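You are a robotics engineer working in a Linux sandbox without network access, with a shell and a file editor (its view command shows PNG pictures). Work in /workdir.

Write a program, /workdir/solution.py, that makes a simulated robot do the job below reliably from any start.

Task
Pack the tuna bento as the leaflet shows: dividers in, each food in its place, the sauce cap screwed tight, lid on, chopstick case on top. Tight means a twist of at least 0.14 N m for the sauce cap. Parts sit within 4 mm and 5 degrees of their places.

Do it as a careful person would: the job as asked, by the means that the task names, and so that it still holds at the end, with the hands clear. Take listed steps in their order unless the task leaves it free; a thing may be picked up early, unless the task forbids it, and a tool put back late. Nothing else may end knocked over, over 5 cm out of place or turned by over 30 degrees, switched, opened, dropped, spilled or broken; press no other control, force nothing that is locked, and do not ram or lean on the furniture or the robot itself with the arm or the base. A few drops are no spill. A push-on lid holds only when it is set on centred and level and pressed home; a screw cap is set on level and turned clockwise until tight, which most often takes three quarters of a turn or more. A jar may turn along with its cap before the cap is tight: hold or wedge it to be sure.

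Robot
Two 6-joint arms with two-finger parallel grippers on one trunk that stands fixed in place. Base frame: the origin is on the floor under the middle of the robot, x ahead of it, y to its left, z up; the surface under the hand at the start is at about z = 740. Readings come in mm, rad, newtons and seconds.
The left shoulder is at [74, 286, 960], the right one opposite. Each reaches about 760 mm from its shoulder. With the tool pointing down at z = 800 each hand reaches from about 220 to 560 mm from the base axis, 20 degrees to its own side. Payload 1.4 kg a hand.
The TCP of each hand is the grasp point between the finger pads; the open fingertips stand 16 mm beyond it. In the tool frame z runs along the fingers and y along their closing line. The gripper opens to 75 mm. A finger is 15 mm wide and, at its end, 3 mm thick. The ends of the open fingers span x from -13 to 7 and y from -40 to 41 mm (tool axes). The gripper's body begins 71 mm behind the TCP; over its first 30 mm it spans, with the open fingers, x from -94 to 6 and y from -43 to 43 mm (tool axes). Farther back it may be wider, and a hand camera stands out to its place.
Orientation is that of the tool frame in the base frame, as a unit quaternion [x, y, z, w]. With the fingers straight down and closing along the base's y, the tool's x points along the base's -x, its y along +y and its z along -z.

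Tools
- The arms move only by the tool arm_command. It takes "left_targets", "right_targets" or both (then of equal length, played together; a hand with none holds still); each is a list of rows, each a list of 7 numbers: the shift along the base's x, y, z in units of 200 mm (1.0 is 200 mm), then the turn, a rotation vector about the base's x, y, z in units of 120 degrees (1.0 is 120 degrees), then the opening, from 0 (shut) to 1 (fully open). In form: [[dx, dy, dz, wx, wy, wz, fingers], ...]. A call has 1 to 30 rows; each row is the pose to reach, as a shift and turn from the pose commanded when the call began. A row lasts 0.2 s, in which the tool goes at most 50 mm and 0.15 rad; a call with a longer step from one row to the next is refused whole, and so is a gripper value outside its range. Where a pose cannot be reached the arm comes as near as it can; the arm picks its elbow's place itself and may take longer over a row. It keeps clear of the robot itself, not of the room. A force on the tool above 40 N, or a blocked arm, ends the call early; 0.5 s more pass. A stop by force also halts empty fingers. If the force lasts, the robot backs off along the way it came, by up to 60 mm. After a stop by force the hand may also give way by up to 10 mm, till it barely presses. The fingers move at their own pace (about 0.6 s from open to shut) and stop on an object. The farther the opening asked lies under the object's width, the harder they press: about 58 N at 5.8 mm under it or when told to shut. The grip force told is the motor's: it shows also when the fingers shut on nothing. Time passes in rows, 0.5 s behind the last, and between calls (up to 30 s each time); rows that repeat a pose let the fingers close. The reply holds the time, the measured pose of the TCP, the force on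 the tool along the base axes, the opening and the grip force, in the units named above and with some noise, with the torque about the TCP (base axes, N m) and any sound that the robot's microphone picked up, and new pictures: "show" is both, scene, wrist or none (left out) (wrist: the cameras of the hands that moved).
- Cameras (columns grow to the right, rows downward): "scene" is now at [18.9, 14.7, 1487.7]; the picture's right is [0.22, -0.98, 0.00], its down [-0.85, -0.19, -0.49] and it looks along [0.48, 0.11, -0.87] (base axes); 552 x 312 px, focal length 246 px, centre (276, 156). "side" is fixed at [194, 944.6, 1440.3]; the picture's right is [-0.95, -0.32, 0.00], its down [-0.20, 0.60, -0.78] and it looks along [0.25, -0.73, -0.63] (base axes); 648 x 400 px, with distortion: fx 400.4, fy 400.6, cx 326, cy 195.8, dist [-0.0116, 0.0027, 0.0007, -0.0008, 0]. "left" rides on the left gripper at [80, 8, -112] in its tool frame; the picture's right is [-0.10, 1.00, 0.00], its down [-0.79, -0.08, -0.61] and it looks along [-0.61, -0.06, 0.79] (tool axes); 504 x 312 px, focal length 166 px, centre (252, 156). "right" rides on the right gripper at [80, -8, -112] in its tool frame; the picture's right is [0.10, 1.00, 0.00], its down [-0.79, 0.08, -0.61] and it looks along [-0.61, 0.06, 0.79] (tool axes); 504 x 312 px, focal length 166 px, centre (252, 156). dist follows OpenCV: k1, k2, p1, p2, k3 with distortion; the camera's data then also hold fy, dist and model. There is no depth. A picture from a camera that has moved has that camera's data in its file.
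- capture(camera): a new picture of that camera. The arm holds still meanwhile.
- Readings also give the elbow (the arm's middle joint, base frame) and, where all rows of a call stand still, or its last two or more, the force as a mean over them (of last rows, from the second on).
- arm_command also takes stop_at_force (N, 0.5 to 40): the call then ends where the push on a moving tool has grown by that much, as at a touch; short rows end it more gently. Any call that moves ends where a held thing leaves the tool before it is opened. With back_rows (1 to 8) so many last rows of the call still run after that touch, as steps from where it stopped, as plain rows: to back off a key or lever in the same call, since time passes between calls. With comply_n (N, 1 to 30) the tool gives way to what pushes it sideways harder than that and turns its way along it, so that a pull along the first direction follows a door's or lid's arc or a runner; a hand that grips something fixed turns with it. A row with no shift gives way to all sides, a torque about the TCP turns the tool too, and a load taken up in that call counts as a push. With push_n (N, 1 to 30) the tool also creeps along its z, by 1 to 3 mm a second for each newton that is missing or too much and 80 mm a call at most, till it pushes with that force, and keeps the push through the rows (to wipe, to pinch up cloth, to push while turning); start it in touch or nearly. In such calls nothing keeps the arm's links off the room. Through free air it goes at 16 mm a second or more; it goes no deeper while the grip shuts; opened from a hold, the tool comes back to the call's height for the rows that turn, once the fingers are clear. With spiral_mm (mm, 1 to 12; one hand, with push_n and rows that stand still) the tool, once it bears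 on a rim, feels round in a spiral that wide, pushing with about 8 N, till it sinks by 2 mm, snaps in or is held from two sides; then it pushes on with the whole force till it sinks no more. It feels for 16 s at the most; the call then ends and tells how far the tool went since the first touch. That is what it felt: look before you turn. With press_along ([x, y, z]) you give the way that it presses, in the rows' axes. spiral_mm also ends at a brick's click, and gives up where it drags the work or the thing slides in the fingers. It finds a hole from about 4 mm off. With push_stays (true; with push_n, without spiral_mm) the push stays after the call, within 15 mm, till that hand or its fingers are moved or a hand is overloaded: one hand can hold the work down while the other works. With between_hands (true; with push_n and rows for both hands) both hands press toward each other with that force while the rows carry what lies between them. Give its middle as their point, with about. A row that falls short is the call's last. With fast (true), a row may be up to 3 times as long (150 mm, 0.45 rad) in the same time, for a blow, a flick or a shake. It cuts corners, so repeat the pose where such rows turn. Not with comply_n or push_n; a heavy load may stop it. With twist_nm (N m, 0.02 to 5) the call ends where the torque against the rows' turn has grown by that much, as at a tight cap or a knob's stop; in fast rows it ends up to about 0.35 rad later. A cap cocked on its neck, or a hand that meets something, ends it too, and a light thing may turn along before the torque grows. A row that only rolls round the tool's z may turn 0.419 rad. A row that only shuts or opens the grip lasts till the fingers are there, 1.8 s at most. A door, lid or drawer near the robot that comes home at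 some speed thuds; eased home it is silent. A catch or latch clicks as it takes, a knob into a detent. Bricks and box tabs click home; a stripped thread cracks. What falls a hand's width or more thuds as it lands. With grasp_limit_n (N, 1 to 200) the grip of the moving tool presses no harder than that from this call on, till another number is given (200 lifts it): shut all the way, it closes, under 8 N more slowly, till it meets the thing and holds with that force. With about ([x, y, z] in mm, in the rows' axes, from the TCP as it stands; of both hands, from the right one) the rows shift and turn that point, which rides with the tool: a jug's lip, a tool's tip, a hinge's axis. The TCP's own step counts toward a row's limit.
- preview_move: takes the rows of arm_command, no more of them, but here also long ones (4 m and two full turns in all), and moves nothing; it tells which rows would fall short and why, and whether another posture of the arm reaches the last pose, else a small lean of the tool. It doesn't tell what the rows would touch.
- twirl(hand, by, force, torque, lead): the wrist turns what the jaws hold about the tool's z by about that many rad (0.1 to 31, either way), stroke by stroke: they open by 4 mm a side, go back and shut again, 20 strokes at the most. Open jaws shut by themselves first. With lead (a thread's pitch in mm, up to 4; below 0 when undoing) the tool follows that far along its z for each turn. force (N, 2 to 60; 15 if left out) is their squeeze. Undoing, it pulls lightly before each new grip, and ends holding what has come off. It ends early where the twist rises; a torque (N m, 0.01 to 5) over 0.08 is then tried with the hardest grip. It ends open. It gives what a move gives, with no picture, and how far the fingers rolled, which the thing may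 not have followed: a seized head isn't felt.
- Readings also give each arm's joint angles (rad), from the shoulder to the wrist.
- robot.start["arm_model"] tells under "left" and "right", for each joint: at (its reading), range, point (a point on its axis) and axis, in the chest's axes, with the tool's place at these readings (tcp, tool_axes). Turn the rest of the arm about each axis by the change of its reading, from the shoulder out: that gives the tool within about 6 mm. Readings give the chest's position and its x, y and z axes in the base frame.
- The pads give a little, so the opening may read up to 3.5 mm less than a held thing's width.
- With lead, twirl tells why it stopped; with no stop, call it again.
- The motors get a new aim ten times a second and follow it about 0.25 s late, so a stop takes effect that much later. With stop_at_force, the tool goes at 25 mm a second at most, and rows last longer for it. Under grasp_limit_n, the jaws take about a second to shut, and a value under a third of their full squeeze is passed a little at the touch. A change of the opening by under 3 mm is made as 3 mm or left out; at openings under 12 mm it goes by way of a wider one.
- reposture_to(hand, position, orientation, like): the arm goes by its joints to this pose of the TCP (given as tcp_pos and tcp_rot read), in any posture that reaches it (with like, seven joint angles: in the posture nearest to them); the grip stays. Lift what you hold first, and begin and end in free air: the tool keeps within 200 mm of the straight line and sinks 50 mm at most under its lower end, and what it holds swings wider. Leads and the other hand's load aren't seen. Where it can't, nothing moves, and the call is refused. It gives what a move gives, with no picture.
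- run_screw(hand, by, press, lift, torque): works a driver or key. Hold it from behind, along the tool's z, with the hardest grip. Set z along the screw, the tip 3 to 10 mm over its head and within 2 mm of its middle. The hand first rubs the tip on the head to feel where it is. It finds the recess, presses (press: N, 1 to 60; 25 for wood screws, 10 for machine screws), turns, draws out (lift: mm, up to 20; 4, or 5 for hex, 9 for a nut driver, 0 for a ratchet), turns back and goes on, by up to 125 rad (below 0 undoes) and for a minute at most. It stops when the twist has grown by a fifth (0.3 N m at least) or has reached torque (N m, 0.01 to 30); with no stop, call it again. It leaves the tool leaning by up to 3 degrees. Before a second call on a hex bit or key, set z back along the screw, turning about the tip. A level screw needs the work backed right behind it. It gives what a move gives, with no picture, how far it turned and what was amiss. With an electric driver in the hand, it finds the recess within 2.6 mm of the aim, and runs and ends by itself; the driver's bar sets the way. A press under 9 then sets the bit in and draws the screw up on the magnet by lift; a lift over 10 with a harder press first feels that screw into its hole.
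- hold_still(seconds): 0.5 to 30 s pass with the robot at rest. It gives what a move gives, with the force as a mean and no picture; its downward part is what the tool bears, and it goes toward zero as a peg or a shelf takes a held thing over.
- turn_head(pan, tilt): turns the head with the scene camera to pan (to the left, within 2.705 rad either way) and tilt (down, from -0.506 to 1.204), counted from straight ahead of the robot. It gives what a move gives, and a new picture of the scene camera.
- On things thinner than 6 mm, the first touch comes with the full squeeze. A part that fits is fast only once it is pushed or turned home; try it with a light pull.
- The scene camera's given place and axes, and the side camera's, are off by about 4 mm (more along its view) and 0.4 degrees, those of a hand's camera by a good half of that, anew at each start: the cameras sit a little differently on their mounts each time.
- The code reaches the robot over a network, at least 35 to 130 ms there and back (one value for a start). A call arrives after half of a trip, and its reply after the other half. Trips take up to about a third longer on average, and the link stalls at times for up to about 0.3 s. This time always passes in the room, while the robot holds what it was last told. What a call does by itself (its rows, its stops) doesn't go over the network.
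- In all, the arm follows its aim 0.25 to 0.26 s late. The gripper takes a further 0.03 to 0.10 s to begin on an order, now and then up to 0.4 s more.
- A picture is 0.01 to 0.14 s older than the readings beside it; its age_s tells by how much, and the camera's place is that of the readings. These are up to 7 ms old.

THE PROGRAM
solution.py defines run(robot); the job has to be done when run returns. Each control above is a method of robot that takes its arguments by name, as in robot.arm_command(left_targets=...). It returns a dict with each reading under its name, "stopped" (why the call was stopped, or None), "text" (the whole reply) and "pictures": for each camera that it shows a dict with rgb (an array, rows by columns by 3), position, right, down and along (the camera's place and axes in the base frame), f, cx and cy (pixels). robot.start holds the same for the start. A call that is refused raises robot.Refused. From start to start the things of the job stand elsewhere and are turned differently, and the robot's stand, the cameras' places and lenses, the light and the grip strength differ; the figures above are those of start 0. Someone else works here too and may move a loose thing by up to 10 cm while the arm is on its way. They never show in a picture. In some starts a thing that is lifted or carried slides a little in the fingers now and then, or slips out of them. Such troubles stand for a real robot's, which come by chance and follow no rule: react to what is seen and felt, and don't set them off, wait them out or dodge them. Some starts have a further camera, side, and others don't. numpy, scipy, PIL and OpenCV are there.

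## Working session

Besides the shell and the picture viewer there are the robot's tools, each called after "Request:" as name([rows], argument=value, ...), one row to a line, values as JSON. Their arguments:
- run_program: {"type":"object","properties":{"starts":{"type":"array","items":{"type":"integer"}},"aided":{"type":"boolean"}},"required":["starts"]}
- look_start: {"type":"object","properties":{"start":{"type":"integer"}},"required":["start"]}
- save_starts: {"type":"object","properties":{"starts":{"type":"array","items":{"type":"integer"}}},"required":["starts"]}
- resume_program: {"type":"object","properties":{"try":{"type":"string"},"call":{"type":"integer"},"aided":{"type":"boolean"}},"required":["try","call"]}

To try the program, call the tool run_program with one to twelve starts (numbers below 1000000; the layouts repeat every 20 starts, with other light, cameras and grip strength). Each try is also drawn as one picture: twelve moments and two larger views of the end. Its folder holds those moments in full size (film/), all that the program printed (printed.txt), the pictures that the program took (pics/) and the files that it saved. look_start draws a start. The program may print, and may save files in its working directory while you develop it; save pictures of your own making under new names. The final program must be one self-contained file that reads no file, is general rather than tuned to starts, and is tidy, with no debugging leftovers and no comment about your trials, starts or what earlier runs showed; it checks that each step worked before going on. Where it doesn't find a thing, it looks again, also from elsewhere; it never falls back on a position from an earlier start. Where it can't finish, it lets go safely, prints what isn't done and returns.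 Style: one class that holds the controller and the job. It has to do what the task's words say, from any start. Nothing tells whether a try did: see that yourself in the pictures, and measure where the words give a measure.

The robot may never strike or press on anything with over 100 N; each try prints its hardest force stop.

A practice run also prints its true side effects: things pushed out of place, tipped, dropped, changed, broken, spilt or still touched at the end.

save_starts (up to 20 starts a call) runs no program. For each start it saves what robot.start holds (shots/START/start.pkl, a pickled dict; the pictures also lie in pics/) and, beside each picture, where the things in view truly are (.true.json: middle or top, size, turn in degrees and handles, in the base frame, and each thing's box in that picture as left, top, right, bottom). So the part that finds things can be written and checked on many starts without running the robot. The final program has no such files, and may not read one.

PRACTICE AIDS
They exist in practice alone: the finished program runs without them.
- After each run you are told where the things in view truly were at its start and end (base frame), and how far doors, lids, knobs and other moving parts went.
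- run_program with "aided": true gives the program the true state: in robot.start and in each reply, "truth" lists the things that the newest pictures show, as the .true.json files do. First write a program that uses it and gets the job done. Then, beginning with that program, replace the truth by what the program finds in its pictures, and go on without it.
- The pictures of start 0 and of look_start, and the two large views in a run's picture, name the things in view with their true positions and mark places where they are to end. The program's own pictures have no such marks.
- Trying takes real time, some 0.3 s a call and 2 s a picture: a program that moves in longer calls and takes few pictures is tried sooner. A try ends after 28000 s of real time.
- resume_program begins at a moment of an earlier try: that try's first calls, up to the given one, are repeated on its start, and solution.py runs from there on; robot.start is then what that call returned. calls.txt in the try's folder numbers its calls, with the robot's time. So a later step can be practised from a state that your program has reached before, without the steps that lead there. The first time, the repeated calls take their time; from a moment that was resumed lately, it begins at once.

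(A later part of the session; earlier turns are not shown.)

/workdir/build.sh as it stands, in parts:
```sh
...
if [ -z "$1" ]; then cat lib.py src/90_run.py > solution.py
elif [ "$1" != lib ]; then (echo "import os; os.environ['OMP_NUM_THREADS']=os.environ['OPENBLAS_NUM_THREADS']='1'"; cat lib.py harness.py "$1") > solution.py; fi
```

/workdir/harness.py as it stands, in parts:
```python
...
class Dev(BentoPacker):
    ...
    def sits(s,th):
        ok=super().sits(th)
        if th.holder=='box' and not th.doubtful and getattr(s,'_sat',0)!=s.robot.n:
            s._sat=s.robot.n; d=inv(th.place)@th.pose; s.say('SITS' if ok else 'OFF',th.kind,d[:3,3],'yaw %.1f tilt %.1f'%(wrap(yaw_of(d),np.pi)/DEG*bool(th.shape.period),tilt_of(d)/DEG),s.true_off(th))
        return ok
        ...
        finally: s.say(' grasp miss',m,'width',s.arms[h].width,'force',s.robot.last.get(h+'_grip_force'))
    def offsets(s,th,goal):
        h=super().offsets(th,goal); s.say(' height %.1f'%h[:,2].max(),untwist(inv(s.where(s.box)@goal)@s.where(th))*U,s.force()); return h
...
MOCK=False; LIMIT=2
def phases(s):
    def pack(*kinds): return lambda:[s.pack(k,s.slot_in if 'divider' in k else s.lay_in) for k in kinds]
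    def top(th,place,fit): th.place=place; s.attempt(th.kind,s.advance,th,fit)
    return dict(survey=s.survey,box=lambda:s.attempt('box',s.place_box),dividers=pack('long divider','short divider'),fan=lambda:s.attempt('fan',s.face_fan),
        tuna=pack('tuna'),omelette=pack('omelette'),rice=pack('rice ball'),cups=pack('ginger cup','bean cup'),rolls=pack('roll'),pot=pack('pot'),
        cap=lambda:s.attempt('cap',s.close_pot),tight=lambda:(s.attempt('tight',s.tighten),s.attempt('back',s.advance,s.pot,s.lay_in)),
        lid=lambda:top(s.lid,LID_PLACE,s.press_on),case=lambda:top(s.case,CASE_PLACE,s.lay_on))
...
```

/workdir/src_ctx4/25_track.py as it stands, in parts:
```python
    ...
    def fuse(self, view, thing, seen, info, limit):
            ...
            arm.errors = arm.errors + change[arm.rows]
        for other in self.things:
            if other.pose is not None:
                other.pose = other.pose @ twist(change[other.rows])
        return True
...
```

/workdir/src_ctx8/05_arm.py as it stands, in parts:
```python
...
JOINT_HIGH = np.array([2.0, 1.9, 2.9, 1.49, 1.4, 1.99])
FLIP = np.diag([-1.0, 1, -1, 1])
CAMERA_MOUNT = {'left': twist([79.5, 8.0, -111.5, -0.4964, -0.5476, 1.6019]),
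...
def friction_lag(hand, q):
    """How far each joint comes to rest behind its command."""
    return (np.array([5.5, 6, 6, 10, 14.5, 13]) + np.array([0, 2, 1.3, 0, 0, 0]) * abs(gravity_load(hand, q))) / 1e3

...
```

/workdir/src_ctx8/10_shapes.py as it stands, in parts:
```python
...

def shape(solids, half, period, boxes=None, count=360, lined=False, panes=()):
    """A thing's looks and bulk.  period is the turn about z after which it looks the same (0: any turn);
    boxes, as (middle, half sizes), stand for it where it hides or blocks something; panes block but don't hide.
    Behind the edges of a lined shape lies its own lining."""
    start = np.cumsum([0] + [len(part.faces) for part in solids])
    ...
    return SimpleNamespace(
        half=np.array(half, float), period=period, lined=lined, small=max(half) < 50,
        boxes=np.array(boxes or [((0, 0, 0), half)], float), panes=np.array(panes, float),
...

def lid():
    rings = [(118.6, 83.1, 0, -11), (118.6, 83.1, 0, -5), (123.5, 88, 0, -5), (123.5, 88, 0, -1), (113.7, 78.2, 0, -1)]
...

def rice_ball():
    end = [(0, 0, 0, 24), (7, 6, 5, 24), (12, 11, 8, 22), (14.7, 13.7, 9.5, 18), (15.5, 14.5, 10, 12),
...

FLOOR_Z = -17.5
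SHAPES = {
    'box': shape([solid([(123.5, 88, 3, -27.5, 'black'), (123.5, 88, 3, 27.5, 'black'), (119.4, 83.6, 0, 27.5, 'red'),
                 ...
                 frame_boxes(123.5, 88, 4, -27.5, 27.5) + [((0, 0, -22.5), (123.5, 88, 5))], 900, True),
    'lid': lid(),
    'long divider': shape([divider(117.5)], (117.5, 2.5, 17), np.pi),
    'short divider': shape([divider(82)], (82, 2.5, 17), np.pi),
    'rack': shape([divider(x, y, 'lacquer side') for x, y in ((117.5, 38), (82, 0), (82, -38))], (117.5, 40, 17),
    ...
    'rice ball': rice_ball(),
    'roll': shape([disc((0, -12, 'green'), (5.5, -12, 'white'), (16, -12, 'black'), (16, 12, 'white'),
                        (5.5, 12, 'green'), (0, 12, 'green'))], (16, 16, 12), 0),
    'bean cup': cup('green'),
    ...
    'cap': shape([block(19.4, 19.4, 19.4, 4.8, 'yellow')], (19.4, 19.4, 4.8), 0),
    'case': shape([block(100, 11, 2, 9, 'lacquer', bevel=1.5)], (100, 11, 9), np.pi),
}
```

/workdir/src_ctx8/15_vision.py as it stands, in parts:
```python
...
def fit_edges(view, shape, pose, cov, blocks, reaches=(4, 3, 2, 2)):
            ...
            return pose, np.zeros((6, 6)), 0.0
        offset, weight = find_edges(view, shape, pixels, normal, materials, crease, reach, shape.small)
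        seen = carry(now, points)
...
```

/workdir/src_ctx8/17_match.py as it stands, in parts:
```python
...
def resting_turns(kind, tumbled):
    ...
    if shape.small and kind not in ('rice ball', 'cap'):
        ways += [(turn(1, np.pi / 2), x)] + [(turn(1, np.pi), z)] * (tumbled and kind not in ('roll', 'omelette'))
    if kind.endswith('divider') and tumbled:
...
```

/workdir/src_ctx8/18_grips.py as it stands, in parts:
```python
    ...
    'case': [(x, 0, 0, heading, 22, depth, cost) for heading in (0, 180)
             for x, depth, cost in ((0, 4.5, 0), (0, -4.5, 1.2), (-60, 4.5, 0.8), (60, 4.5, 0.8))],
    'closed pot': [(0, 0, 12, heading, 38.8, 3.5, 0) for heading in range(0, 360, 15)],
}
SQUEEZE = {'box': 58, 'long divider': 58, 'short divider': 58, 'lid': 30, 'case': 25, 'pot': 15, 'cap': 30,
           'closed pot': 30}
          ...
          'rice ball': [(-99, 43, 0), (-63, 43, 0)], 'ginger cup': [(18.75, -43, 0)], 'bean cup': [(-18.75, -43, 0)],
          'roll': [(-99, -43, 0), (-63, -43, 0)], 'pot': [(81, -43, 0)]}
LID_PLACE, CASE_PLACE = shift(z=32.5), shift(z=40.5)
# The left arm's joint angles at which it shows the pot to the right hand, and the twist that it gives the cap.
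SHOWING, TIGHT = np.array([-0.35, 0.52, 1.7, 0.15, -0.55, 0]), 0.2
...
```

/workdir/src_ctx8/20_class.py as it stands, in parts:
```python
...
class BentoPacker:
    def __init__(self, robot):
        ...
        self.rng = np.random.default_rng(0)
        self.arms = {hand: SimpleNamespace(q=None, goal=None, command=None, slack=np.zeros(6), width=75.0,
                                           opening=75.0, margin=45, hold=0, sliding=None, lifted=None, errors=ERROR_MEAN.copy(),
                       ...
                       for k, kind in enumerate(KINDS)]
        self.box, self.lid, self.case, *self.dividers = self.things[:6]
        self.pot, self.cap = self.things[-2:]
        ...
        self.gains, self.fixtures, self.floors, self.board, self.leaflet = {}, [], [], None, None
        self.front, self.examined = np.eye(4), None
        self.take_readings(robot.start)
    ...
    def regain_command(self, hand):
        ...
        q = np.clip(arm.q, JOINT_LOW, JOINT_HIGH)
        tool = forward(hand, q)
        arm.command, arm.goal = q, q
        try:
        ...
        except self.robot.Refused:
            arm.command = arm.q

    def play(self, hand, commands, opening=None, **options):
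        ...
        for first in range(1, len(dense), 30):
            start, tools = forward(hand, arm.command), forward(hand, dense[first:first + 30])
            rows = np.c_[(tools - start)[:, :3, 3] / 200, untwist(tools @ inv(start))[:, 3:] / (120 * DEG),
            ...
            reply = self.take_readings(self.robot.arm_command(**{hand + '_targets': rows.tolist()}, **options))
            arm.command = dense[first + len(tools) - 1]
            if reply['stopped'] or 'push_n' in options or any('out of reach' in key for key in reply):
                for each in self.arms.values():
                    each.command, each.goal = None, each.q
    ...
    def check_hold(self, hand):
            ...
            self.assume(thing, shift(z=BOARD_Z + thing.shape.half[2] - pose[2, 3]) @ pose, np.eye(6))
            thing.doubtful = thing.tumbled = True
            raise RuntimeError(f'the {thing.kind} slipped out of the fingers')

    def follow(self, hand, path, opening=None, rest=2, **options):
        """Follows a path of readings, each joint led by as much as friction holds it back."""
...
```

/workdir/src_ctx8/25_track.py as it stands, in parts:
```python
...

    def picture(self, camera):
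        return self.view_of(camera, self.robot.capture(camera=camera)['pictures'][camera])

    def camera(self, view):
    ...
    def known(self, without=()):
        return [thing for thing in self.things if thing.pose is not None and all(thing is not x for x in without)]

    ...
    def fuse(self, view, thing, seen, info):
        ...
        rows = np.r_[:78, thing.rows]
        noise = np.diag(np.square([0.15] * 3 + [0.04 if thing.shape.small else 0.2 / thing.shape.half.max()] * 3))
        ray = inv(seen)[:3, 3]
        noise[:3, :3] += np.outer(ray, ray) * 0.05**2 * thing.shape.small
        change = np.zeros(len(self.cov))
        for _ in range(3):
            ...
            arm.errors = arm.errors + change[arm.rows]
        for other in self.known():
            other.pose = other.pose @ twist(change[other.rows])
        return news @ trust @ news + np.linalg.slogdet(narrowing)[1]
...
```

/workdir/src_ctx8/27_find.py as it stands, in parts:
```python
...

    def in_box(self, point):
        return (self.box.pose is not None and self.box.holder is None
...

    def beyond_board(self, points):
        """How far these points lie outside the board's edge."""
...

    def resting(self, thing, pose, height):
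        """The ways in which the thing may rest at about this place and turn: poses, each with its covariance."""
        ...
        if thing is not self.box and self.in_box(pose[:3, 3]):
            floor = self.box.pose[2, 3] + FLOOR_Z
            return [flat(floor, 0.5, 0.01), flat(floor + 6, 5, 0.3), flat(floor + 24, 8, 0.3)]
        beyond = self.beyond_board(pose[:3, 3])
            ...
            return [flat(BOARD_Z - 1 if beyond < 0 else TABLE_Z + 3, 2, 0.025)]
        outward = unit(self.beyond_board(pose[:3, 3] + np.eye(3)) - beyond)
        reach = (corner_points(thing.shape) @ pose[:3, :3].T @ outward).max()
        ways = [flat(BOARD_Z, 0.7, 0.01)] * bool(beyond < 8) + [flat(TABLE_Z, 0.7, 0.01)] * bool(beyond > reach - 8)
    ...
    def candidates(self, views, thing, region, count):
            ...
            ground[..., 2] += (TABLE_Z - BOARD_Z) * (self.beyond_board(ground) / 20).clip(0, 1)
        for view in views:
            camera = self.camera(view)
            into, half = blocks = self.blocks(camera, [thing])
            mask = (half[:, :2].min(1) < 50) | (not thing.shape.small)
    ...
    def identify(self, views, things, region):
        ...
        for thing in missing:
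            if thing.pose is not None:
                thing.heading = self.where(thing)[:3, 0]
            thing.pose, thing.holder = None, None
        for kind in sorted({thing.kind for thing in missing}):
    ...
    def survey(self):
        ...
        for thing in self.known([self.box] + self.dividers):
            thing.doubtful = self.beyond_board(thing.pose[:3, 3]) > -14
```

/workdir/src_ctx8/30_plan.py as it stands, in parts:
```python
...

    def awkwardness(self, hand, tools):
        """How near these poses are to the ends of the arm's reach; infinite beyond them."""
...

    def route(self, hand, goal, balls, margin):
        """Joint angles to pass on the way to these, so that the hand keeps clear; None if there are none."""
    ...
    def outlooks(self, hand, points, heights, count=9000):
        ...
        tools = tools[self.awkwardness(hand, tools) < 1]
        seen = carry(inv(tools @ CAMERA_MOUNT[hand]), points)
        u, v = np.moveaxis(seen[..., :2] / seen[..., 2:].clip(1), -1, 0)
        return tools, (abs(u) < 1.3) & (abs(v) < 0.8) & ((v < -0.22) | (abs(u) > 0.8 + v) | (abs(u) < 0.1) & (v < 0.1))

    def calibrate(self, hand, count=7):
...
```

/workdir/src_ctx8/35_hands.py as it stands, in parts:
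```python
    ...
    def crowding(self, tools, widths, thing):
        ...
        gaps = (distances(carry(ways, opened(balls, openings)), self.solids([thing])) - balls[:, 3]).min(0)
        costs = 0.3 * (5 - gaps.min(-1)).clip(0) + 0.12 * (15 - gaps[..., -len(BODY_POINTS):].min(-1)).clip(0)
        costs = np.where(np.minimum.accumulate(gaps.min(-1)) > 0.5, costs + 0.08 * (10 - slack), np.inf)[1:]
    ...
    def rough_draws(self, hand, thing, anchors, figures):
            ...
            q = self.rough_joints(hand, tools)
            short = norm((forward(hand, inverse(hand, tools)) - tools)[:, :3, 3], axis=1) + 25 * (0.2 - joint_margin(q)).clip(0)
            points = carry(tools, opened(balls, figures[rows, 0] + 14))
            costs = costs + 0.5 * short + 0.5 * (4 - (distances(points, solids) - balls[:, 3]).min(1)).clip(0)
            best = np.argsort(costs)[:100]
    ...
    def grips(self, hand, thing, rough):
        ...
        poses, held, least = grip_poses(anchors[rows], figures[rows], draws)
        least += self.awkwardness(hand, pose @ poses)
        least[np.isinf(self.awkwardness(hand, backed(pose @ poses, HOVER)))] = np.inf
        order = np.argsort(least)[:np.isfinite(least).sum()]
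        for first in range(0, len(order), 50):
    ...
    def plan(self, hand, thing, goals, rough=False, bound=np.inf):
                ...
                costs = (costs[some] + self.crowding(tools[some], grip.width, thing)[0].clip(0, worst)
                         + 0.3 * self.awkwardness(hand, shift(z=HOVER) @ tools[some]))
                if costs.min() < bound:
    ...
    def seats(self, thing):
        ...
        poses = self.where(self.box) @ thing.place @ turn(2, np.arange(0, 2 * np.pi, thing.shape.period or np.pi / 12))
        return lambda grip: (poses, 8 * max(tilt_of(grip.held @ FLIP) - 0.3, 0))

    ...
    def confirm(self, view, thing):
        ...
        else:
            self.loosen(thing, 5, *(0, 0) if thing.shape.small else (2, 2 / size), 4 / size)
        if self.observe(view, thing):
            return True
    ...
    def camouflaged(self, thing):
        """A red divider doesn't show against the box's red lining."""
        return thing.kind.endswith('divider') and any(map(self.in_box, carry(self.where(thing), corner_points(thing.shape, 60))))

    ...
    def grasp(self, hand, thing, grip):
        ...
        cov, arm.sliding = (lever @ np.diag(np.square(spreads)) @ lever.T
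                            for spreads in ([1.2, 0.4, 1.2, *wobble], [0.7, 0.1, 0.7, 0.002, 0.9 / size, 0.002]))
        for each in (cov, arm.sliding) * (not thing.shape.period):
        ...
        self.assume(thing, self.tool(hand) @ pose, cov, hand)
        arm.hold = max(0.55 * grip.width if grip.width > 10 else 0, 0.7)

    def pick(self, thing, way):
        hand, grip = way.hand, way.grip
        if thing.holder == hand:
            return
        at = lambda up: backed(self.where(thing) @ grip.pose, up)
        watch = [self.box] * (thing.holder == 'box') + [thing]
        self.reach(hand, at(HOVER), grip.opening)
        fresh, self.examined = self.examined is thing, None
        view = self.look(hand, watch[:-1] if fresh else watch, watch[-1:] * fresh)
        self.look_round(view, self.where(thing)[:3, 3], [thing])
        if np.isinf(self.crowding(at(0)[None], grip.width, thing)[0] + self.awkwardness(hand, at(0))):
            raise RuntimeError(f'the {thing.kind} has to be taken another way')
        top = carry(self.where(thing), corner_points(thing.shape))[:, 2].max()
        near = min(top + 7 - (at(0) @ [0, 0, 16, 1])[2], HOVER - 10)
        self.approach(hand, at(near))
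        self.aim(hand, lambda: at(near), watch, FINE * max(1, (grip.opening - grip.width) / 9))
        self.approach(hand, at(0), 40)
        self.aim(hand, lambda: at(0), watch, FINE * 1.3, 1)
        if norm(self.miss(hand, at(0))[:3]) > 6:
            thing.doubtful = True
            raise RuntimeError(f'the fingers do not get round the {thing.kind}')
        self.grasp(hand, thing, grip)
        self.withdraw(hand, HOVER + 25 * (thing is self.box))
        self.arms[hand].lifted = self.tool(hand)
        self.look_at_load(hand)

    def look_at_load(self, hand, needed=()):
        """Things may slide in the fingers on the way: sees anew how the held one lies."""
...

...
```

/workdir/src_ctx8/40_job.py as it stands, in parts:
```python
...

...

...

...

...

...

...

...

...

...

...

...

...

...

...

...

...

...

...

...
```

```bash
cd /workdir && cat > tmp/x1.py <<'EOF'
from ed import *
# --- arm
sub('src/05_arm.py', "(np.array([5.5, 6, 6, 10, 14.5, 13])", "(np.array([6.5, 6, 7.5, 12.5, 13.5, 12.7])")
sub('src/05_arm.py', "FLIP = np.diag", "JOINT_SINK = np.array([0, 5, 3.5, 0, 0, 0]) / 1e3\nFLIP = np.diag")
sub('src/20_class.py', """        tool = forward(hand, q)
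        arm.command, arm.goal = q, q""", """        tool = forward(hand, q - JOINT_SINK)
        arm.command, arm.goal = q, q""")
sub('src/20_class.py', "            arm.command = arm.q\n", "            arm.command = arm.q + JOINT_SINK\n")
sub('src/20_class.py', "start, tools = forward(hand, arm.command), forward(hand, dense[first:first + 30])",
    "start, tools = (forward(hand, q - JOINT_SINK) for q in (arm.command, dense[first:first + 30]))")
between('src/20_class.py', "        self.arms = {hand", "        self.box, self.lid", '''        self.arms = {hand: SimpleNamespace(q=None, goal=None, command=None, slack=np.zeros(6), errors=ERROR_MEAN.copy(),
                                           width=75.0, opening=75.0, margin=45, hold=0, sliding=None, lifted=None,
                                           rows=np.arange(36) + 36 * k)
                     for k, hand in enumerate(SIDE)}
        self.things = [SimpleNamespace(number=k, kind=kind, shape=SHAPES[kind], pose=None, holder=None, origin=None,
                                       place=None, seated=False, doubtful=False, tumbled=False, ambiguous=False,
                                       heading=np.zeros(3), shunned=[], rows=np.arange(6) + 72 + 6 * k)
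                       for k, kind in enumerate(KINDS)]
''')
sub('src/20_class.py', "self.front, self.examined = np.eye(4), None", "self.front, self.examined, self.packed, self.tight, self.clicked = np.eye(4), None, [], False, False")
sub('src/20_class.py', "            thing.doubtful = thing.tumbled = True\n", "            thing.doubtful = thing.tumbled = True\n            thing.ambiguous = thing.kind == 'rice ball'\n")
# --- shapes
sub('src/10_shapes.py', "count=360, lined=False, panes=()):", "count=360, lined=False, panes=(), sharp=False):")
sub('src/10_shapes.py', "    Behind the edges of a lined shape lies its own lining.", "    Behind the edges of a lined shape lies its own lining; those of a sharp one show mostly by contrast.")
sub('src/10_shapes.py', "small=max(half) < 50,", "small=max(half) < 50, sharp=sharp or max(half) < 50,")
between('src/10_shapes.py', "def lid():", "def rice_ball", '''def lid(z=0.0):
    """The lid alone or, at its height z over the box's middle, the closed box."""
    rings = [(118.6, 83.1, 0, -11), (118.6, 83.1, 0, -5), (123.5, 88, 0, -5), (123.5, 88, 0, -1), (113.7, 78.2, 0, -1)]
    frame = solid([ring + ('black lacquer',) for ring in rings], shift(z=z), traced=[2, 3], posts=slice(0))
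    rails = [((0, y, z + 5), (44.5, 1.8, 6)) for y in (-14.7, 14.7)]
    return shape([frame] + [block(x, y, 0, up, 'black lacquer', shift(*middle)) for middle, (x, y, up) in rails],
                 (123.5, 88, 27.5 if z else 11), np.pi, frame_boxes(123.5, 88, 10, -27.5 if z else -8, z - 1) + rails, 900,
                 panes=[((0, 0, z - 6), (118, 83, 5))], sharp=True)


''')
sub('src/10_shapes.py', "FLOOR_Z = -17.5\n", "FLOOR_Z, LID_Z = -17.5, 32.5\n")
sub('src/10_shapes.py', "    'lid': lid(),\n", "    'lid': lid(),\n    'closed box': lid(LID_Z),\n")
sub('src/10_shapes.py', """disc((0, -12, 'green'), (5.5, -12, 'white'), (16, -12, 'black'), (16, 12, 'white'),
                        (5.5, 12, 'green'), (0, 12, 'green'))], (16, 16, 12), 0),""",
 """disc((0, -12, 'black'), (16, -12, 'black'), (16, 12, 'white'), (5.5, 12, 'green'), (0, 12, 'green'))],
                  (16, 16, 12), 0),""")
sub('src/10_shapes.py', "bevel=1.5)], (100, 11, 9), np.pi),", "bevel=1.5)], (100, 11, 9), np.pi, sharp=True),")
sub('src/15_vision.py', "reach, shape.small)", "reach, shape.sharp)")
sub('src/17_match.py', "(tumbled and kind not in ('roll', 'omelette'))", "(tumbled and kind != 'omelette')")
sub('src/18_grips.py', "((0, 4.5, 0), (0, -4.5, 1.2), (-60, 4.5, 0.8), (60, 4.5, 0.8))]", "((0, 4.5, 0), (0, -4.5, 1.2), (-60, 4.5, 0.8), (60, 4.5, 0.8),\n                                    (-85, 4.5, 1.4), (85, 4.5, 1.4))]")
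sub('src/18_grips.py', "'cap': 30,", "'cap': 45,")
sub('src/18_grips.py', "LID_PLACE, CASE_PLACE = shift(z=32.5), shift(z=40.5)\n", "")
# --- tracking
sub('src/25_track.py', """    def picture(self, camera):
        return self.view_of(camera, self.robot.capture(camera=camera)['pictures'][camera])
""", '''    def picture(self, hand):
        """A view from the hand's camera, taken again if the arm had not yet come to rest."""
        for _ in range(3):
            before = self.arms[hand].q
            view = self.view_of(hand, self.robot.capture(camera=hand)['pictures'][hand])
            if abs(view.q - before).max() < 0.01:
                break
        return view
''')
sub('src/25_track.py', "        return [thing for thing in self.things if thing.pose is not None and all(thing is not x for x in without)]",
"""        return [thing for thing in self.things if thing.pose is not None and thing not in without
                and (thing.holder != 'box' or self.box.pose is not None)]""")
between('src/25_track.py', "        noise = np.diag(np.square([0.15]", "        change = np.zeros(len(self.cov))", '''        ray, (depth, tilt) = inv(seen)[:3, 3], (0.5, 0.15) if thing.holder == view.hand else (0.05, 0.04)
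        noise = np.diag(np.square([0.15] * 3 + [tilt if thing.shape.small else 0.2 / thing.shape.half.max()] * 3))
        noise[:3, :3] += np.outer(ray, ray) * depth**2 * thing.shape.small
''')
sub('src/25_track.py', """        for other in self.known():
            other.pose = other.pose @ twist(change[other.rows])""", """        for other in self.things:
            if other.pose is not None:
                other.pose = other.pose @ twist(change[other.rows])""")
# --- planning
between('src/30_plan.py', "    def awkwardness(", "    def route(", '''    def awkwardness(self, hand, tools, elbow=0.66):
        """How near these poses are to the ends of the arm's reach; infinite beyond them or this least elbow angle."""
        q = self.rough_joints(hand, tools)
        margin = joint_margin(q)
        return np.where((margin > 0.07) & (q[..., 2] > elbow), (0.3 - margin).clip(0) * 4 + (0.9 - q[..., 2]).clip(0) * 3,
                        np.inf)

''')
sub('src/35_hands.py', """            short = norm((forward(hand, inverse(hand, tools)) - tools)[:, :3, 3], axis=1) + 25 * (0.2 - joint_margin(q)).clip(0)
""", """            short = norm((forward(hand, inverse(hand, tools)) - tools)[:, :3, 3], axis=1)
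            short += 25 * np.maximum(0.2 - joint_margin(q), 0.75 - q[:, 2]).clip(0)
""")
sub('src/35_hands.py', """        least[np.isinf(self.awkwardness(hand, backed(pose @ poses, HOVER)))] = np.inf
""", """        least[np.isinf(self.awkwardness(hand, backed(pose @ poses, HOVER), 0.58))] = np.inf
        for failed in thing.shunned:
            least += 1.5 * (norm(untwist(inv(failed) @ pose @ poses) / [20, 20, 20, 0.5, 0.5, 0.5], axis=1) < 1)
""")
sub('src/35_hands.py', "shift(z=HOVER) @ tools[some]))", "shift(z=HOVER) @ tools[some], 0.58))")
sub('src/35_hands.py', "        return lambda grip: (poses, 8 * max(tilt_of(grip.held @ FLIP) - 0.3, 0))",
"""        free, rate = (0.3, 8) if thing.shape.period else (0.15, 20 if thing is self.cap else 8)
        return lambda grip: (poses, rate * max(tilt_of(grip.held @ FLIP) - free, 0))""")
sub('src/35_hands.py', """            self.loosen(thing, 5, *(0, 0) if thing.shape.small else (2, 2 / size), 4 / size)
""", """            flat = thing.shape.small or self.beyond_board(carry(self.where(thing), corner_points(thing.shape, 60))).max() < 0
            self.loosen(thing, 5, *(0, 0) if flat else (2, 2 / size), 4 / size)
""")
sub('src/35_hands.py', """for spreads in ([1.2, 0.4, 1.2, *wobble], [0.7, 0.1, 0.7, 0.002, 0.9 / size, 0.002]))""",
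 """for spreads in ([0.8, 0.4, 0.9, *wobble], [0.4, 0.1, 1.0, 0.002, 0.9 / size, 0.002]))""")
between('src/35_hands.py', "    def pick(", "    def look_at_load(", '''    def pick(self, thing, way):
        hand, grip = way.hand, way.grip
        if thing.holder == hand:
            return
        at = lambda up: backed(self.where(thing) @ grip.pose, up)
        by_box = thing is not self.box and distances(at(0)[:3, 3], [(self.where(self.box), self.box.shape.half, 0)]) < 59
        watch = [self.box] * bool(by_box) + [thing]
        self.reach(hand, at(HOVER), grip.opening)
        fresh, self.examined = self.examined is thing, None
        view = self.look(hand, [thing] * (not fresh), watch if fresh else watch[:-1])
        self.look_round(view, self.where(thing)[:3, 3], [thing])
        if np.isinf(self.crowding(at(0)[None], grip.width, thing)[0] + self.awkwardness(hand, at(0), 0.58)):
            raise RuntimeError(f'the {thing.kind} has to be taken another way')
        thing.shunned.append(at(0))
        top = carry(self.where(thing), corner_points(thing.shape))[:, 2].max()
        near = min(top + 7 - (at(0) @ [0, 0, 16, 1])[2], HOVER - 10)
        self.approach(hand, at(near))
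        self.aim(hand, lambda: at(near), watch, FINE * max(1, (grip.opening - grip.width) / 9))
        self.approach(hand, at(0), 40)
        self.aim(hand, lambda: at(0), watch, FINE * 1.3, 1)
        if norm(self.miss(hand, at(0))[:3]) > 6:
            thing.doubtful = True
            raise RuntimeError(f'the fingers do not get round the {thing.kind}')
        thing.origin = self.where(thing)
        self.grasp(hand, thing, grip)
        thing.shunned, thing.seated = [], False
        self.withdraw(hand, HOVER + 25 * (thing is self.box))
        self.arms[hand].lifted = self.tool(hand)
        self.look_at_load(hand)

''')
sub('src/35_hands.py', """        arm.hold = max(0.55 * grip.width if grip.width > 10 else 0, 0.7)
""", """        arm.hold = max(0.55 * grip.width if grip.width > 10 else 0, 0.7)
        if thing.ambiguous and grip.width < 40 and askew.sum() < 0.1:
            self.gauge(thing, width)

    def gauge(self, ball, width):
        \"\"\"A rice ball that has rolled off the board onto its side looks the same, but is narrower between the pads.\"\"\"
        ball.ambiguous = False
        if width < 28.5:
            roll = turn(1, np.pi / 2)
            axes, arm = np.kron(np.eye(2), roll[:3, :3]), self.arms[ball.holder]
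            self.assume(ball, self.where(ball) @ roll, axes.T @ self.cov[np.ix_(ball.rows, ball.rows)] @ axes, ball.holder)
            arm.sliding = axes.T @ arm.sliding @ axes
""")
sub('src/35_hands.py', """        thing.tumbled = True
        self.fingers(hand, opening""", """        thing.tumbled = True
        if holder == 'box':
            self.loosen(self.box, 0.5, 0, 0, 0.004)
        self.fingers(hand, opening""")
EOF
cd tmp && python x1.py && cd .. && grep -n "" tmp/summ.txt | head -30; python - <<'EOF'
import pickle,numpy as np
T=pickle.load(open('/workdir/tmp/truths.pkl','rb'))
for n in range(20):
    d=[t for t in T[n] if t['name']=='long divider'][0]['centre']
    b=np.array(d[:2])+[57.6,0]
    print(n,[( (np.abs(np.array(t['centre'][:2])-b)-[161.4,441]).round(0).tolist(),t['centre'],t['yaw'],t['tilt']) for t in T[n] if t['name']=='rice ball' and (t['tilt'] or t['centre'][2]<763)])
EOF
```

```text
1:== start 0 ['scene', 'right', 'left', 'side'] [267.0, 58.8, 978.5] [326.5, -219.7, 977.3] [-0.1, 0.1, 960.1] [0.222, 1.058] [('scene', 245.9, (312, 552, 3)), ('right', 166.2, (312, 504, 3)), ('left', 166.2, (312, 504, 3)), ('side', 400.4, (400, 648, 3))]
2:    bean cup [575.0, -388.0, 757.0] [35.0, 35.0, 26.0] -12.0 20 [738.0, 777.0] 
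3:    bento box [547.0, 22.0, 775.0] [247.0, 176.0, 55.0] -180.0 1 [745.0, 806.0] 
4:    bento lid [427.0, 489.0, 761.0] [247.0, 176.0, 22.0] -2.0 0 [750.0, 772.0] 
5:    cucumber roll [280.0, -327.0, 758.0] [32.0, 32.0, 24.0] -169.0 30 [738.0, 777.0] 
6:    cucumber roll [364.0, -145.0, 762.0] [32.0, 32.0, 24.0] 75.0 0 [750.0, 774.0] 
7:    ginger cup [327.0, -72.0, 763.0] [35.0, 35.0, 26.0] -1.0 0 [750.0, 776.0] 
8:    long divider [393.0, 70.0, 767.0] [235.0, 5.0, 34.0] -90.0 0 [750.0, 784.0] 
9:    omelette slice [502.0, -339.0, 761.0] [26.0, 42.0, 22.0] 98.0 0 [750.0, 772.0] 
10:    omelette slice [560.0, -255.0, 761.0] [26.0, 42.0, 22.0] -90.0 0 [750.0, 772.0] 
11:    rice ball [645.0, -111.0, 754.0] [31.0, 48.0, 29.0] 19.0 0 [740.0, 769.0] 
12:    rice ball [650.0, -187.0, 755.0] [31.0, 48.0, 29.0] 32.0 90 [740.0, 771.0] 
13:    seared tuna slice [410.0, -252.0, 758.0] [22.0, 44.0, 16.0] -47.0 0 [750.0, 766.0] 
14:    seared tuna slice [480.0, -215.0, 758.0] [22.0, 44.0, 16.0] -90.0 0 [750.0, 766.0] 
15:    seared tuna slice [560.0, -315.0, 758.0] [22.0, 44.0, 16.0] -20.0 0 [750.0, 766.0] 
16:    short divider [317.0, 70.0, 767.0] [164.0, 5.0, 34.0] -90.0 0 [750.0, 784.0] 
17:    short divider [355.0, 70.0, 767.0] [164.0, 5.0, 34.0] -90.0 0 [750.0, 784.0] 
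18:== start 1 ['scene', 'right', 'left', 'side'] [290.3, 165.7, 977.1] [271.3, -453.9, 1015.1] [-0.3, -0.1, 960.1] [0.286, 1.098] [('scene', 241.9, (312, 552, 3)), ('right', 166.2, (312, 504, 3)), ('left', 166.2, (312, 504, 3)), ('side', 537.3, (400, 648, 3))]
19:    bean cup [322.0, -199.0, 763.0] [35.0, 35.0, 26.0] -81.0 0 [750.0, 776.0] 
20:    bento box [482.0, 255.0, 777.0] [247.0, 176.0, 55.0] 80.0 0 [750.0, 805.0] 
21:    bento lid [364.0, 567.0, 761.0] [247.0, 176.0, 22.0] -178.0 0 [750.0, 772.0] 
22:    cucumber roll [329.0, -116.0, 762.0] [32.0, 32.0, 24.0] -41.0 0 [750.0, 774.0] 
23:    cucumber roll [460.0, -284.0, 757.0] [32.0, 32.0, 24.0] 36.0 24 [737.0, 777.0] 
24:    ginger cup [280.0, -23.0, 763.0] [35.0, 35.0, 26.0] -59.0 0 [750.0, 776.0] 
25:    long divider [343.0, 170.0, 767.0] [235.0, 5.0, 34.0] -90.0 0 [750.0, 784.0] 
26:    omelette slice [396.0, -182.0, 761.0] [26.0, 42.0, 22.0] -70.0 0 [750.0, 772.0] 
27:    omelette slice [510.0, -155.0, 761.0] [26.0, 42.0, 22.0] -90.0 0 [750.0, 772.0] 
28:    rice ball [589.0, -168.0, 754.0] [31.0, 48.0, 29.0] 172.0 0 [740.0, 769.0] 
29:    rice ball [608.0, -26.0, 754.0] [31.0, 48.0, 29.0] 62.0 0 [740.0, 769.0] 
30:    seared tuna slice [306.0, -287.0, 753.0] [22.0, 44.0, 16.0] 54.0 16 [740.0, 767.0] 
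0 [([33.0, -260.0], [645.0, -111.0, 754.0], 19.0, 0.0), ([38.0, -184.0], [650.0, -187.0, 755.0], 32.0, 90.0)]
1 [([27.0, -103.0], [589.0, -168.0, 754.0], 172.0, 0.0), ([46.0, -245.0], [608.0, -26.0, 754.0], 62.0, 0.0)]
2 [([24.0, -175.0], [586.0, -246.0, 754.0], -179.0, 0.0)]
3 [([35.0, -211.0], [689.0, -12.0, 755.0], -10.0, 90.0)]
4 [([27.0, -155.0], [589.0, -266.0, 760.0], 82.0, 18.0), ([39.0, -242.0], [601.0, -179.0, 754.0], 128.0, 0.0)]
5 [([25.0, -65.0], [687.0, -306.0, 760.0], 68.0, 20.0)]
6 [([20.0, -16.0], [677.0, -285.0, 760.0], -68.0, 17.0), ([37.0, -354.0], [694.0, 53.0, 754.0], 68.0, 0.0)]
7 [([39.0, -232.0], [644.0, 12.0, 755.0], -162.0, 90.0)]
8 [([39.0, -227.0], [701.0, -94.0, 754.0], 81.0, 0.0), ([42.0, -24.0], [704.0, -297.0, 754.0], 11.0, 0.0)]
9 [([-104.0, 25.0], [558.0, -446.0, 755.0], -78.0, 90.0), ([41.0, -117.0], [703.0, -304.0, 754.0], 133.0, 0.0)]
10 [([21.0, -42.0], [738.0, -346.0, 754.0], 3.0, 0.0)]
11 [([45.0, -197.0], [657.0, -124.0, 755.0], 20.0, 90.0)]
12 [([23.0, -176.0], [685.0, -145.0, 760.0], -133.0, 18.0), ([24.0, -9.0], [686.0, -312.0, 754.0], -4.0, 0.0)]
13 [([34.0, -53.0], [596.0, -368.0, 755.0], 5.0, 90.0), ([40.0, -242.0], [602.0, -179.0, 754.0], -77.0, 0.0)]
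14 [([16.0, -17.0], [573.0, -395.0, 761.0], -107.0, 20.0)]
15 [([48.0, -283.0], [710.0, 12.0, 754.0], -135.0, 0.0)]
16 [([27.0, -63.0], [589.0, -358.0, 760.0], -62.0, 15.0)]
17 [([31.0, -139.0], [689.0, -221.0, 759.0], -92.0, 15.0), ([42.0, -284.0], [700.0, -76.0, 754.0], 15.0, 0.0)]
18 [([43.0, -71.0], [655.0, -200.0, 754.0], -99.0, 0.0)]
19 [([-100.0, 27.0], [512.0, -448.0, 755.0], -71.0, 90.0), ([15.0, -219.0], [627.0, -202.0, 763.0], 118.0, 27.0)]
```

```bash
cd /workdir && cat > tmp/x2.py <<'EOF'
from ed import *
F='src/27_find.py'
between(F, "    def in_box(", "    def beyond_board(", '''    def in_box(self, points):
        if self.box.pose is None or self.box.holder:
            return np.zeros(points.shape[:-1], bool)
        local = (points[..., :2] - self.box.pose[:2, 3]) @ self.box.pose[:2, :2]
        return (abs(local) < self.box.shape.half[:2]).all(-1)

    def box_level(self):
        """The height at which things rest within the box's outline: on its floor, or on its lid."""
        return BOARD_Z + 27.5 + (FLOOR_Z if self.box.kind == 'box' else LID_Z - 1)

''')
sub(F, "    def resting(self", '''    def outward(self, point):
        return unit(self.beyond_board(point + np.eye(3)) - self.beyond_board(point))

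    def resting(self''')
sub(F, "            floor = self.box.pose[2, 3] + FLOOR_Z\n", "            floor = self.box_level()\n")
sub(F, "        outward = unit(self.beyond_board(pose[:3, 3] + np.eye(3)) - beyond)\n", "        outward = self.outward(pose[:3, 3])\n")
sub(F, "        for view in views:\n            camera = self.camera(view)\n", "        ground[self.in_box(ground), 2] = self.box_level()\n        for view in views:\n            camera = self.camera(view)\n")
sub(F, "                thing.heading = self.where(thing)[:3, 0]\n", """                rolled = thing.kind == 'rice ball' and tilt_of(self.where(thing)) > 1
                thing.heading, thing.ambiguous = self.where(thing)[:3, 2 * rolled], thing.ambiguous or rolled
""")
sub(F, """            thing.doubtful = self.beyond_board(thing.pose[:3, 3]) > -14
""", """            thing.doubtful = self.beyond_board(thing.pose[:3, 3]) > -14
            across = thing.pose[:3, 0] @ self.outward(thing.pose[:3, 3])
            if thing.kind == 'rice ball' and thing.doubtful and abs(across) > 0.45:
                self.assume(thing, *self.resting(thing, levelled(thing.shape, thing.pose)[0] @ turn(2, np.pi * (across < 0)), 14.5)[0])
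                thing.ambiguous = True
""")
sub(F, """            return
        if thing.pose is not None:
            point""", """            return
        if far and self.held('left') is not None and not self.held('left').shape.small:
            self.unload('left')
        if thing.pose is not None:
            point""")
sub('src/35_hands.py', "any(map(self.in_box, carry(self.where(thing), corner_points(thing.shape, 60))))", "self.in_box(carry(self.where(thing), corner_points(thing.shape, 60))).any()")
sub('src/35_hands.py', """        least += self.awkwardness(hand, pose @ poses)
""", """        least += self.awkwardness(hand, pose @ poses) + 2.5 * thing.ambiguous * (figures[rows, 0] > 40)
""")
J='src/40_job.py'
between(J, "    def sits(", "    def offsets(", '''    def sits(self, thing):
        """Whether the thing is seen in its place; one that was found there before is judged a little more mildly."""
        if thing.holder != 'box' or thing.doubtful:
            return False
        off, (shifted, angle) = inv(thing.place) @ thing.pose, (3.4, 4.4) if thing.seated else (2.7, 3.5)
        turned = abs(wrap(yaw_of(off), thing.shape.period)) if thing.shape.period else 0
        thing.seated = norm(off[:2, 3]) < shifted and abs(off[2, 3]) < 3 and max(tilt_of(off), turned) < angle * DEG
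        return thing.seated

    def overhead(self, thing):
        """The tool's pose that has the camera straight over the thing and shows most of the box beside the fingers."""
        heading, pitch, height = grid(np.arange(24) * np.pi / 12, [0.15, 0.35], [235, 260])
        tools = (shift(*self.where(thing)[:2, 3], BOARD_Z + height + 20 * (thing is self.case)) @ turn(2, heading) @ turn(1, pitch) @ FLIP
                 @ shift(*-CAMERA_MOUNT['left'][:3, 3]))
        rim = carry(self.where(self.box), corner_points(self.box.shape, 20))
        shows = in_sight('left', tools, rim[rim[:, 2] > BOARD_Z + 30]).mean(1)
        way = abs(self.rough_joints('left', tools) - self.arms['left'].q) @ [1, 1, 1, 1, 1, 0.3]
        costs = self.awkwardness('left', tools) + 0.4 * way - 3 * shows
        return tools[np.argmin(costs + (15 - self.clearance(tools, self.bulk('left', 75))).clip(0))]

    def inspect(self, things):
        """Looks straight down on each of these things in the box, and with that on their neighbours."""
        while things:
            self.reach('left', self.overhead(things[0]), 75)
            view = self.look('left', [self.box])
            near = things[:1] + [thing for thing in self.known(things[:1]) if thing.shape.small and thing.holder == 'box'
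                                 and norm((self.where(thing) - self.where(things[0]))[:2, 3]) < 75 and self.shown(view, thing) > 0.9]
            for thing in near:
                self.loosen(thing, 1.5, 0.3, 0.01, 1 / thing.shape.half.max())
                thing.doubtful = not self.confirm(view, thing)
            things = [thing for thing in things if thing not in near]

    def leeway(self, thing, goal, reach, heights):
        """The goal, shifted along the box by up to this much to where the thing has most room on its way down."""
        steps = np.linspace(-reach, reach, 17)
        poses = self.where(self.box) @ shift(steps, 0, np.array(heights)[:, None]) @ goal
        room = distances(carry(poses, corner_points(thing.shape)), self.solids([thing], floor=False)).min((0, 2))
        return shift(steps[np.argmax(np.minimum(room, 9) - 0.1 * abs(steps))]) @ goal

    def come_over(self, thing, goal, up, tolerance=FINE):
        """Brings the load to this height over its goal in the box, and aims it there."""
        self.reach('left', self.over('left', goal, 'box', max(up + 10, 62)))
        view = self.look_at_load('left', [self.box])
        self.look_round(view, (self.where(self.box) @ goal)[:3, 3], [thing])
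        self.approach('left', self.over('left', goal, 'box', up))
        self.aim('left', lambda: self.over('left', goal, 'box', up), [self.box, thing], tolerance)

    def lay_in(self, thing, goal):
        """Sets a food, a cup or the pot on the floor of the box."""
        self.come_over(thing, self.leeway(thing, goal, 8, [8, 25, 42]), 38)
        self.approach('left', self.over('left', self.leeway(thing, goal, 8, [8, 25]), 'box', 8), 35)
        goal = self.leeway(thing, goal, 0.8, [8])
        self.look_at_load('left')
        self.approach('left', self.over('left', goal, 'box', 2.5), 20)
        self.aim('left', lambda: self.over('left', goal, 'box', 2.5), [self.box, thing], FINE * [0.9, 0.9, 1, 1.3, 1.3, 1])
        if norm(self.miss('left', self.over('left', goal, 'box', 2.5))[:3]) > 5:
            raise RuntimeError(f'the {thing.kind} does not get down to its place')
        self.release('left', goal, 'box', 1.5)
        self.inspect([thing])

''')
sub(J, '''        self.look_at_load('left', [self.box])
        corners''', '''        self.look_at_load('left', [self.box])
        corners''')
between(J, "    def press_on(", "    # ------------------------------------------------------------ the sauce cap", '''    def press_on(self, lid, goal):
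        """The lid hides the rim and fits closely: one corner is hooked in first and draws the box into line."""
        corner, hinge = np.array([118.6, 83.1, -5]), unit(np.array([-118.6, 83.1, 0]))

        def hooked(tilt, along, up):
            pose = goal @ shift(*corner + [along, along, 0]) @ twist(np.r_[0, 0, 0, tilt * hinge]) @ shift(*-corner)
            return self.over('left', pose, 'box', up)

        self.come_over(lid, goal, 60, FINE * 2)
        self.approach('left', hooked(0.07, -3, 14))
        self.settle('left', hooked(0.07, -3, 14), FINE * [0.8, 0.8, 1, 0.5, 0.4, 0.4])
        for step in ((0.07, -3, -1), (0.07, 4, -1), (0, 4, -2), (0, 0, -6)):
            self.approach('left', hooked(*step), 15)
        self.clicked = False
        self.play('left', [self.arms['left'].command] * 25, push_n=28, press_along=[0, 0, -1])
        self.regain_command('left')
        self.say('clicked', self.clicked, untwist(inv(self.where(self.box) @ goal) @ self.where(lid)) * U)
        self.release('left', goal, 'box', 1)
        for thing in self.things:
            if thing.holder == 'box':
                thing.pose, thing.holder = None, None
        self.box.kind, self.box.shape, self.packed = 'closed box', SHAPES['closed box'], []
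        self.loosen(self.box, 3, 0, 0, 0.02)
        self.look('left', [self.box])

    def lay_on(self, case, goal):
        self.come_over(case, goal, 19, FINE * [1, 0.6, 1, 1, 1, 0.5])
        self.work_in(case, goal, [0], 4)
        self.release('left', goal, 'box', 1)
        self.inspect([case])

''')
between(J, "    def close_pot(", "    def tighten(", '''    def close_pot(self):
        """Fetches the cap and turns it onto the pot's thread."""
        cap, pot = self.cap, self.pot
        cap.place = shift(z=19.3) @ pot.pose
        if self.fetch(cap) is not None:
            self.screw_on(cap, cap.place)
            self.look('left', [self.box, cap])
            pose, cap.pose, cap.holder = self.where(cap), None, None
            self.reshape_pot('closed pot')
            pose = shift(*pose[:2, 3], self.where(pot)[2, 3])
            self.assume(pot, pose, self.spread(pot, pose, 1, 1, 0.02, 0), 'box')

    def cap_came_off(self):
        cap, pot = self.cap, self.pot
        self.assume(cap, self.where(pot) @ shift(z=12), self.cov[np.ix_(pot.rows, pot.rows)], 'left')
        self.reshape_pot('pot')
        self.assume(pot, self.where(self.box) @ pot.place, np.diag(FINE**2), 'box')
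        pot.doubtful = True
        raise RuntimeError('the cap had not caught the thread')

    def seal_pot(self):
        """One step towards having the pot in its place with the cap tight; True once it is so."""
        if self.pot.kind == 'closed pot' and not self.tight:
            self.tight = self.tighten()
        elif self.fill() and not self.tight:
            self.close_pot()
        return self.tight and all(map(self.sits, self.packed))

''')
sub(J, """            if not 30 < self.fingers('right', 0, grasp_limit_n=30) < 37.5:
""", """            width = self.fingers('right', 0, grasp_limit_n=30)
            if width < 5:
                self.cap_came_off()
            if not 30 < width < 37.5:
""")
sub(J, """            self.approach('left', self.over('left', arc[0], 'box', -30), 40)
            self.follow('left', self.joints_for('left', self.over('left', arc, 'box', -30)))
""", """            press = -30 if turned else -15
            self.approach('left', self.over('left', arc[0], 'box', press), 40)
            self.follow('left', self.joints_for('left', self.over('left', arc, 'box', press)))
""")
between(J, "    def stage(", "    def shove_aside(", '''    def stand(self, thing):
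        """Moves a small thing to the board near the left hand: upright if that can be done, else half way there or
        as it lies.  Returns whether a hand could take it."""
        def ups():
            lying = resting_frame(thing.shape, self.where(thing))[:3, 2]
            return [(np.eye(3)[2], False)] + [(np.eye(3)[0], False)] * bool(lying[2] < -0.5) + [(lying, True)]

        for up, rough in ups():
            goals = self.stands(thing, up)
            ways = [way for way in (self.plan(hand, thing, goals, rough, 16 if rough else 8) for hand in SIDE) if way]
            if ways:
                way = min(ways, key=lambda way: way.cost)
                self.pick(thing, way)
                ways = [self.plan(way.hand, thing, self.stands(thing, up)) for up in (up, ups()[-1][0])]
                self.set_down(way.hand, (ways[0] or ways[1] or way).goal)
                return True
        return False

    def stage(self, thing):
        """Brings a small thing within easy reach, or else a neighbour that is in the hand's way."""
        apart = lambda other: norm((self.where(other) - self.where(thing))[:3, 3])
        loose = [other for other in self.known([thing]) if other.shape.small and not other.seated and apart(other) < 80]
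        if not any(self.stand(each) for each in [thing] + sorted(loose, key=apart)):
            thing.doubtful = thing.holder not in SIDE
            raise RuntimeError(f'no hand can take the {thing.kind}')

    def unload(self, hand):
        """Puts down what the hand holds: a small thing on the board, a large one where it was taken."""
        thing = self.held(hand)
        if thing is not None and not (thing.shape.small and self.stand(thing)):
            self.set_down(hand, thing.origin)

''')
between(J, "    def fetch(", "    def attempt(", '''    def fetch(self, thing):
        """Takes the thing with the left hand, fit for its place; or else brings it nearer and returns None."""
        for hand in SIDE:
            if self.held(hand) is not thing:
                self.unload(hand)
        self.clear_doubts([self.box, thing])
        way = self.plan('left', thing, self.seats(thing), not thing.shape.small, 5 if thing.shape.small else np.inf)
        if way is not None and not thing.ambiguous:
            self.pick(thing, way)
            return inv(self.where(self.box)) @ (self.plan('left', thing, self.seats(thing)) or way).goal
        if not thing.shape.small:
            thing.doubtful = thing.holder not in SIDE
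            raise RuntimeError(f'the {thing.kind} cannot be taken to its place')
        return self.stage(thing)

    def fill(self):
        """One step for the first of the things packed so far that isn't in its place; True once they all are."""
        self.clear_doubts([self.box] + self.packed)
        thing = next((thing for thing in self.packed if not self.sits(thing)), None)
        goal = thing and self.fetch(thing)
        if goal is not None:
            fit = {'long divider': self.slot_in, 'short divider': self.slot_in, 'lid': self.press_on, 'case': self.lay_on}
            fit.get(thing.kind, self.lay_in)(thing, goal)
        return all(map(self.sits, self.packed))

''')
between(J, "    def pack(", None, '''    def pack(self, kind):
        """Puts all things of a kind in their places, the nearest first."""
        for x, y, yaw in PLACES[kind]:
            free = [thing for thing in self.things if thing.kind == kind and thing.place is None]
            thing = max(free, key=lambda thing: -1e3 if thing.pose is None else self.where(thing)[1, 3] - self.where(thing)[0, 3])
            z = LID_Z if thing is self.lid else self.box_level() - BOARD_Z - 27.5 + thing.shape.half[2]
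            thing.place = self.front @ shift(x, y, z) @ turn(2, yaw * DEG)
            self.packed.append(thing)
            self.attempt(f'placing the {kind}', self.fill)

    def check_over(self):
        self.inspect([thing for thing in self.packed if thing.shape.small and self.sits(thing)])
        return self.fill()
''')
sub('src/18_grips.py', "'pot': [(81, -43, 0)]}", "'pot': [(81, -43, 0)], 'lid': [(0, 0, 0)], 'case': [(0, 0, 0)]}")
sub('src/30_plan.py', """        seen = carry(inv(tools @ CAMERA_MOUNT[hand]), points)
        u, v = np.moveaxis(seen[..., :2] / seen[..., 2:].clip(1), -1, 0)
        return tools, (abs(u) < 1.3) & (abs(v) < 0.8) & ((v < -0.22) | (abs(u) > 0.8 + v) | (abs(u) < 0.1) & (v < 0.1))
""", "        return tools, in_sight(hand, tools, points)\n")
open('src/16_room.py','a').write('''def in_sight(hand, tools, points):
    """Which points the hand's camera sees beside the open fingers, at each of the tool's poses."""
    seen = carry(inv(tools @ CAMERA_MOUNT[hand]), points)
    u, v = np.moveaxis(seen[..., :2] / seen[..., 2:].clip(1), -1, 0)
    return (abs(u) < 1.3) & (abs(v) < 0.8) & ((v < -0.22) | (abs(u) > 0.8 + v) | (abs(u) < 0.1) & (v < 0.1))


''')
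sub('src/35_hands.py', "        costs = 0.3 * (5 - gaps.min(-1)).clip(0) + 0.12", "        costs = 0.3 * (5 - gaps.min(-1)).clip(0) + 0.4 * (2.5 - gaps.min(-1)).clip(0) + 0.12")
sub('src/20_class.py', "            arm.command = dense[first + len(tools) - 1]\n", "            arm.command = dense[first + len(tools) - 1]\n            self.clicked = self.clicked or 'click' in reply['text']\n")
# harness
H='harness.py'
between(H, "def phases(s):", "def go(", '''def phases(s):
    def pack(*kinds): return lambda:[s.pack(k) for k in kinds]
    return dict(survey=s.survey,box=lambda:s.attempt('box',s.place_box),dividers=pack('long divider','short divider'),fan=lambda:s.attempt('fan',s.face_fan),
        tuna=pack('tuna'),omelette=pack('omelette'),rice=pack('rice ball'),cups=pack('ginger cup','bean cup'),rolls=pack('roll'),pot=pack('pot'),
        cap=lambda:s.attempt('cap',s.seal_pot),check=lambda:s.attempt('check',s.check_over),lid=pack('lid'),case=pack('case'))
''')
sub(H, "NAME={", "NAME={'closed box':'box',")
sub(H, "        if th.holder=='box' and not th.doubtful and getattr(s,'_sat',0)!=s.robot.n:\n            s._sat=s.robot.n; d=inv(th.place)@th.pose;", "        if th.holder=='box' and not th.doubtful and(getattr(th,'said',None) is None or th.said[0]!=ok or norm(th.said[1]-th.pose[:3,3])>1):\n            th.said=ok,th.pose[:3,3]; d=inv(th.place)@th.pose;")
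sub(H, "    def offsets(s,th,goal):", """    def release(s,h,goal,holder,sw):
        th=s.held(h); th.said=None
        if holder: s.say(' release',untwist(inv(s.frame(holder)@goal)@s.where(th))*U,'width',s.arms[h].width)
        return super().release(h,goal,holder,sw)
    def gauge(s,b,w): s.say(' GAUGE',w,[t['tilt'] for t in sorted(s.truth('rice ball'),key=lambda t:norm(t['centre']-s.where(b)[:3,3]))[:1]]); super().gauge(b,w)
    def offsets(s,th,goal):""")
EOF
cd tmp && python x2.py && cd .. && tail -5 src/16_room.py && ./build.sh exp/j1.py && python -c "import solution"; python - <<'EOF'
import sys; sys.path.insert(0,'/workdir')
from lib import *
T=turn(1,0.35)@FLIP
print((T@CAMERA_MOUNT['left'])[:3,2], (T@[0,0,16,1])[:3]-(T@CAMERA_MOUNT['left'])[:3,3])
EOF
```

```text
    seen = carry(inv(tools @ CAMERA_MOUNT[hand]), points)
    u, v = np.moveaxis(seen[..., :2] / seen[..., 2:].clip(1), -1, 0)
    return (abs(u) < 1.3) & (abs(v) < 0.8) & ((v < -0.22) | (abs(u) > 0.8 + v) | (abs(u) < 0.1) & (v < 0.1))


[ 0.30112547 -0.05988099 -0.95170254] [  30.96066022   -8.         -147.03039658]
```

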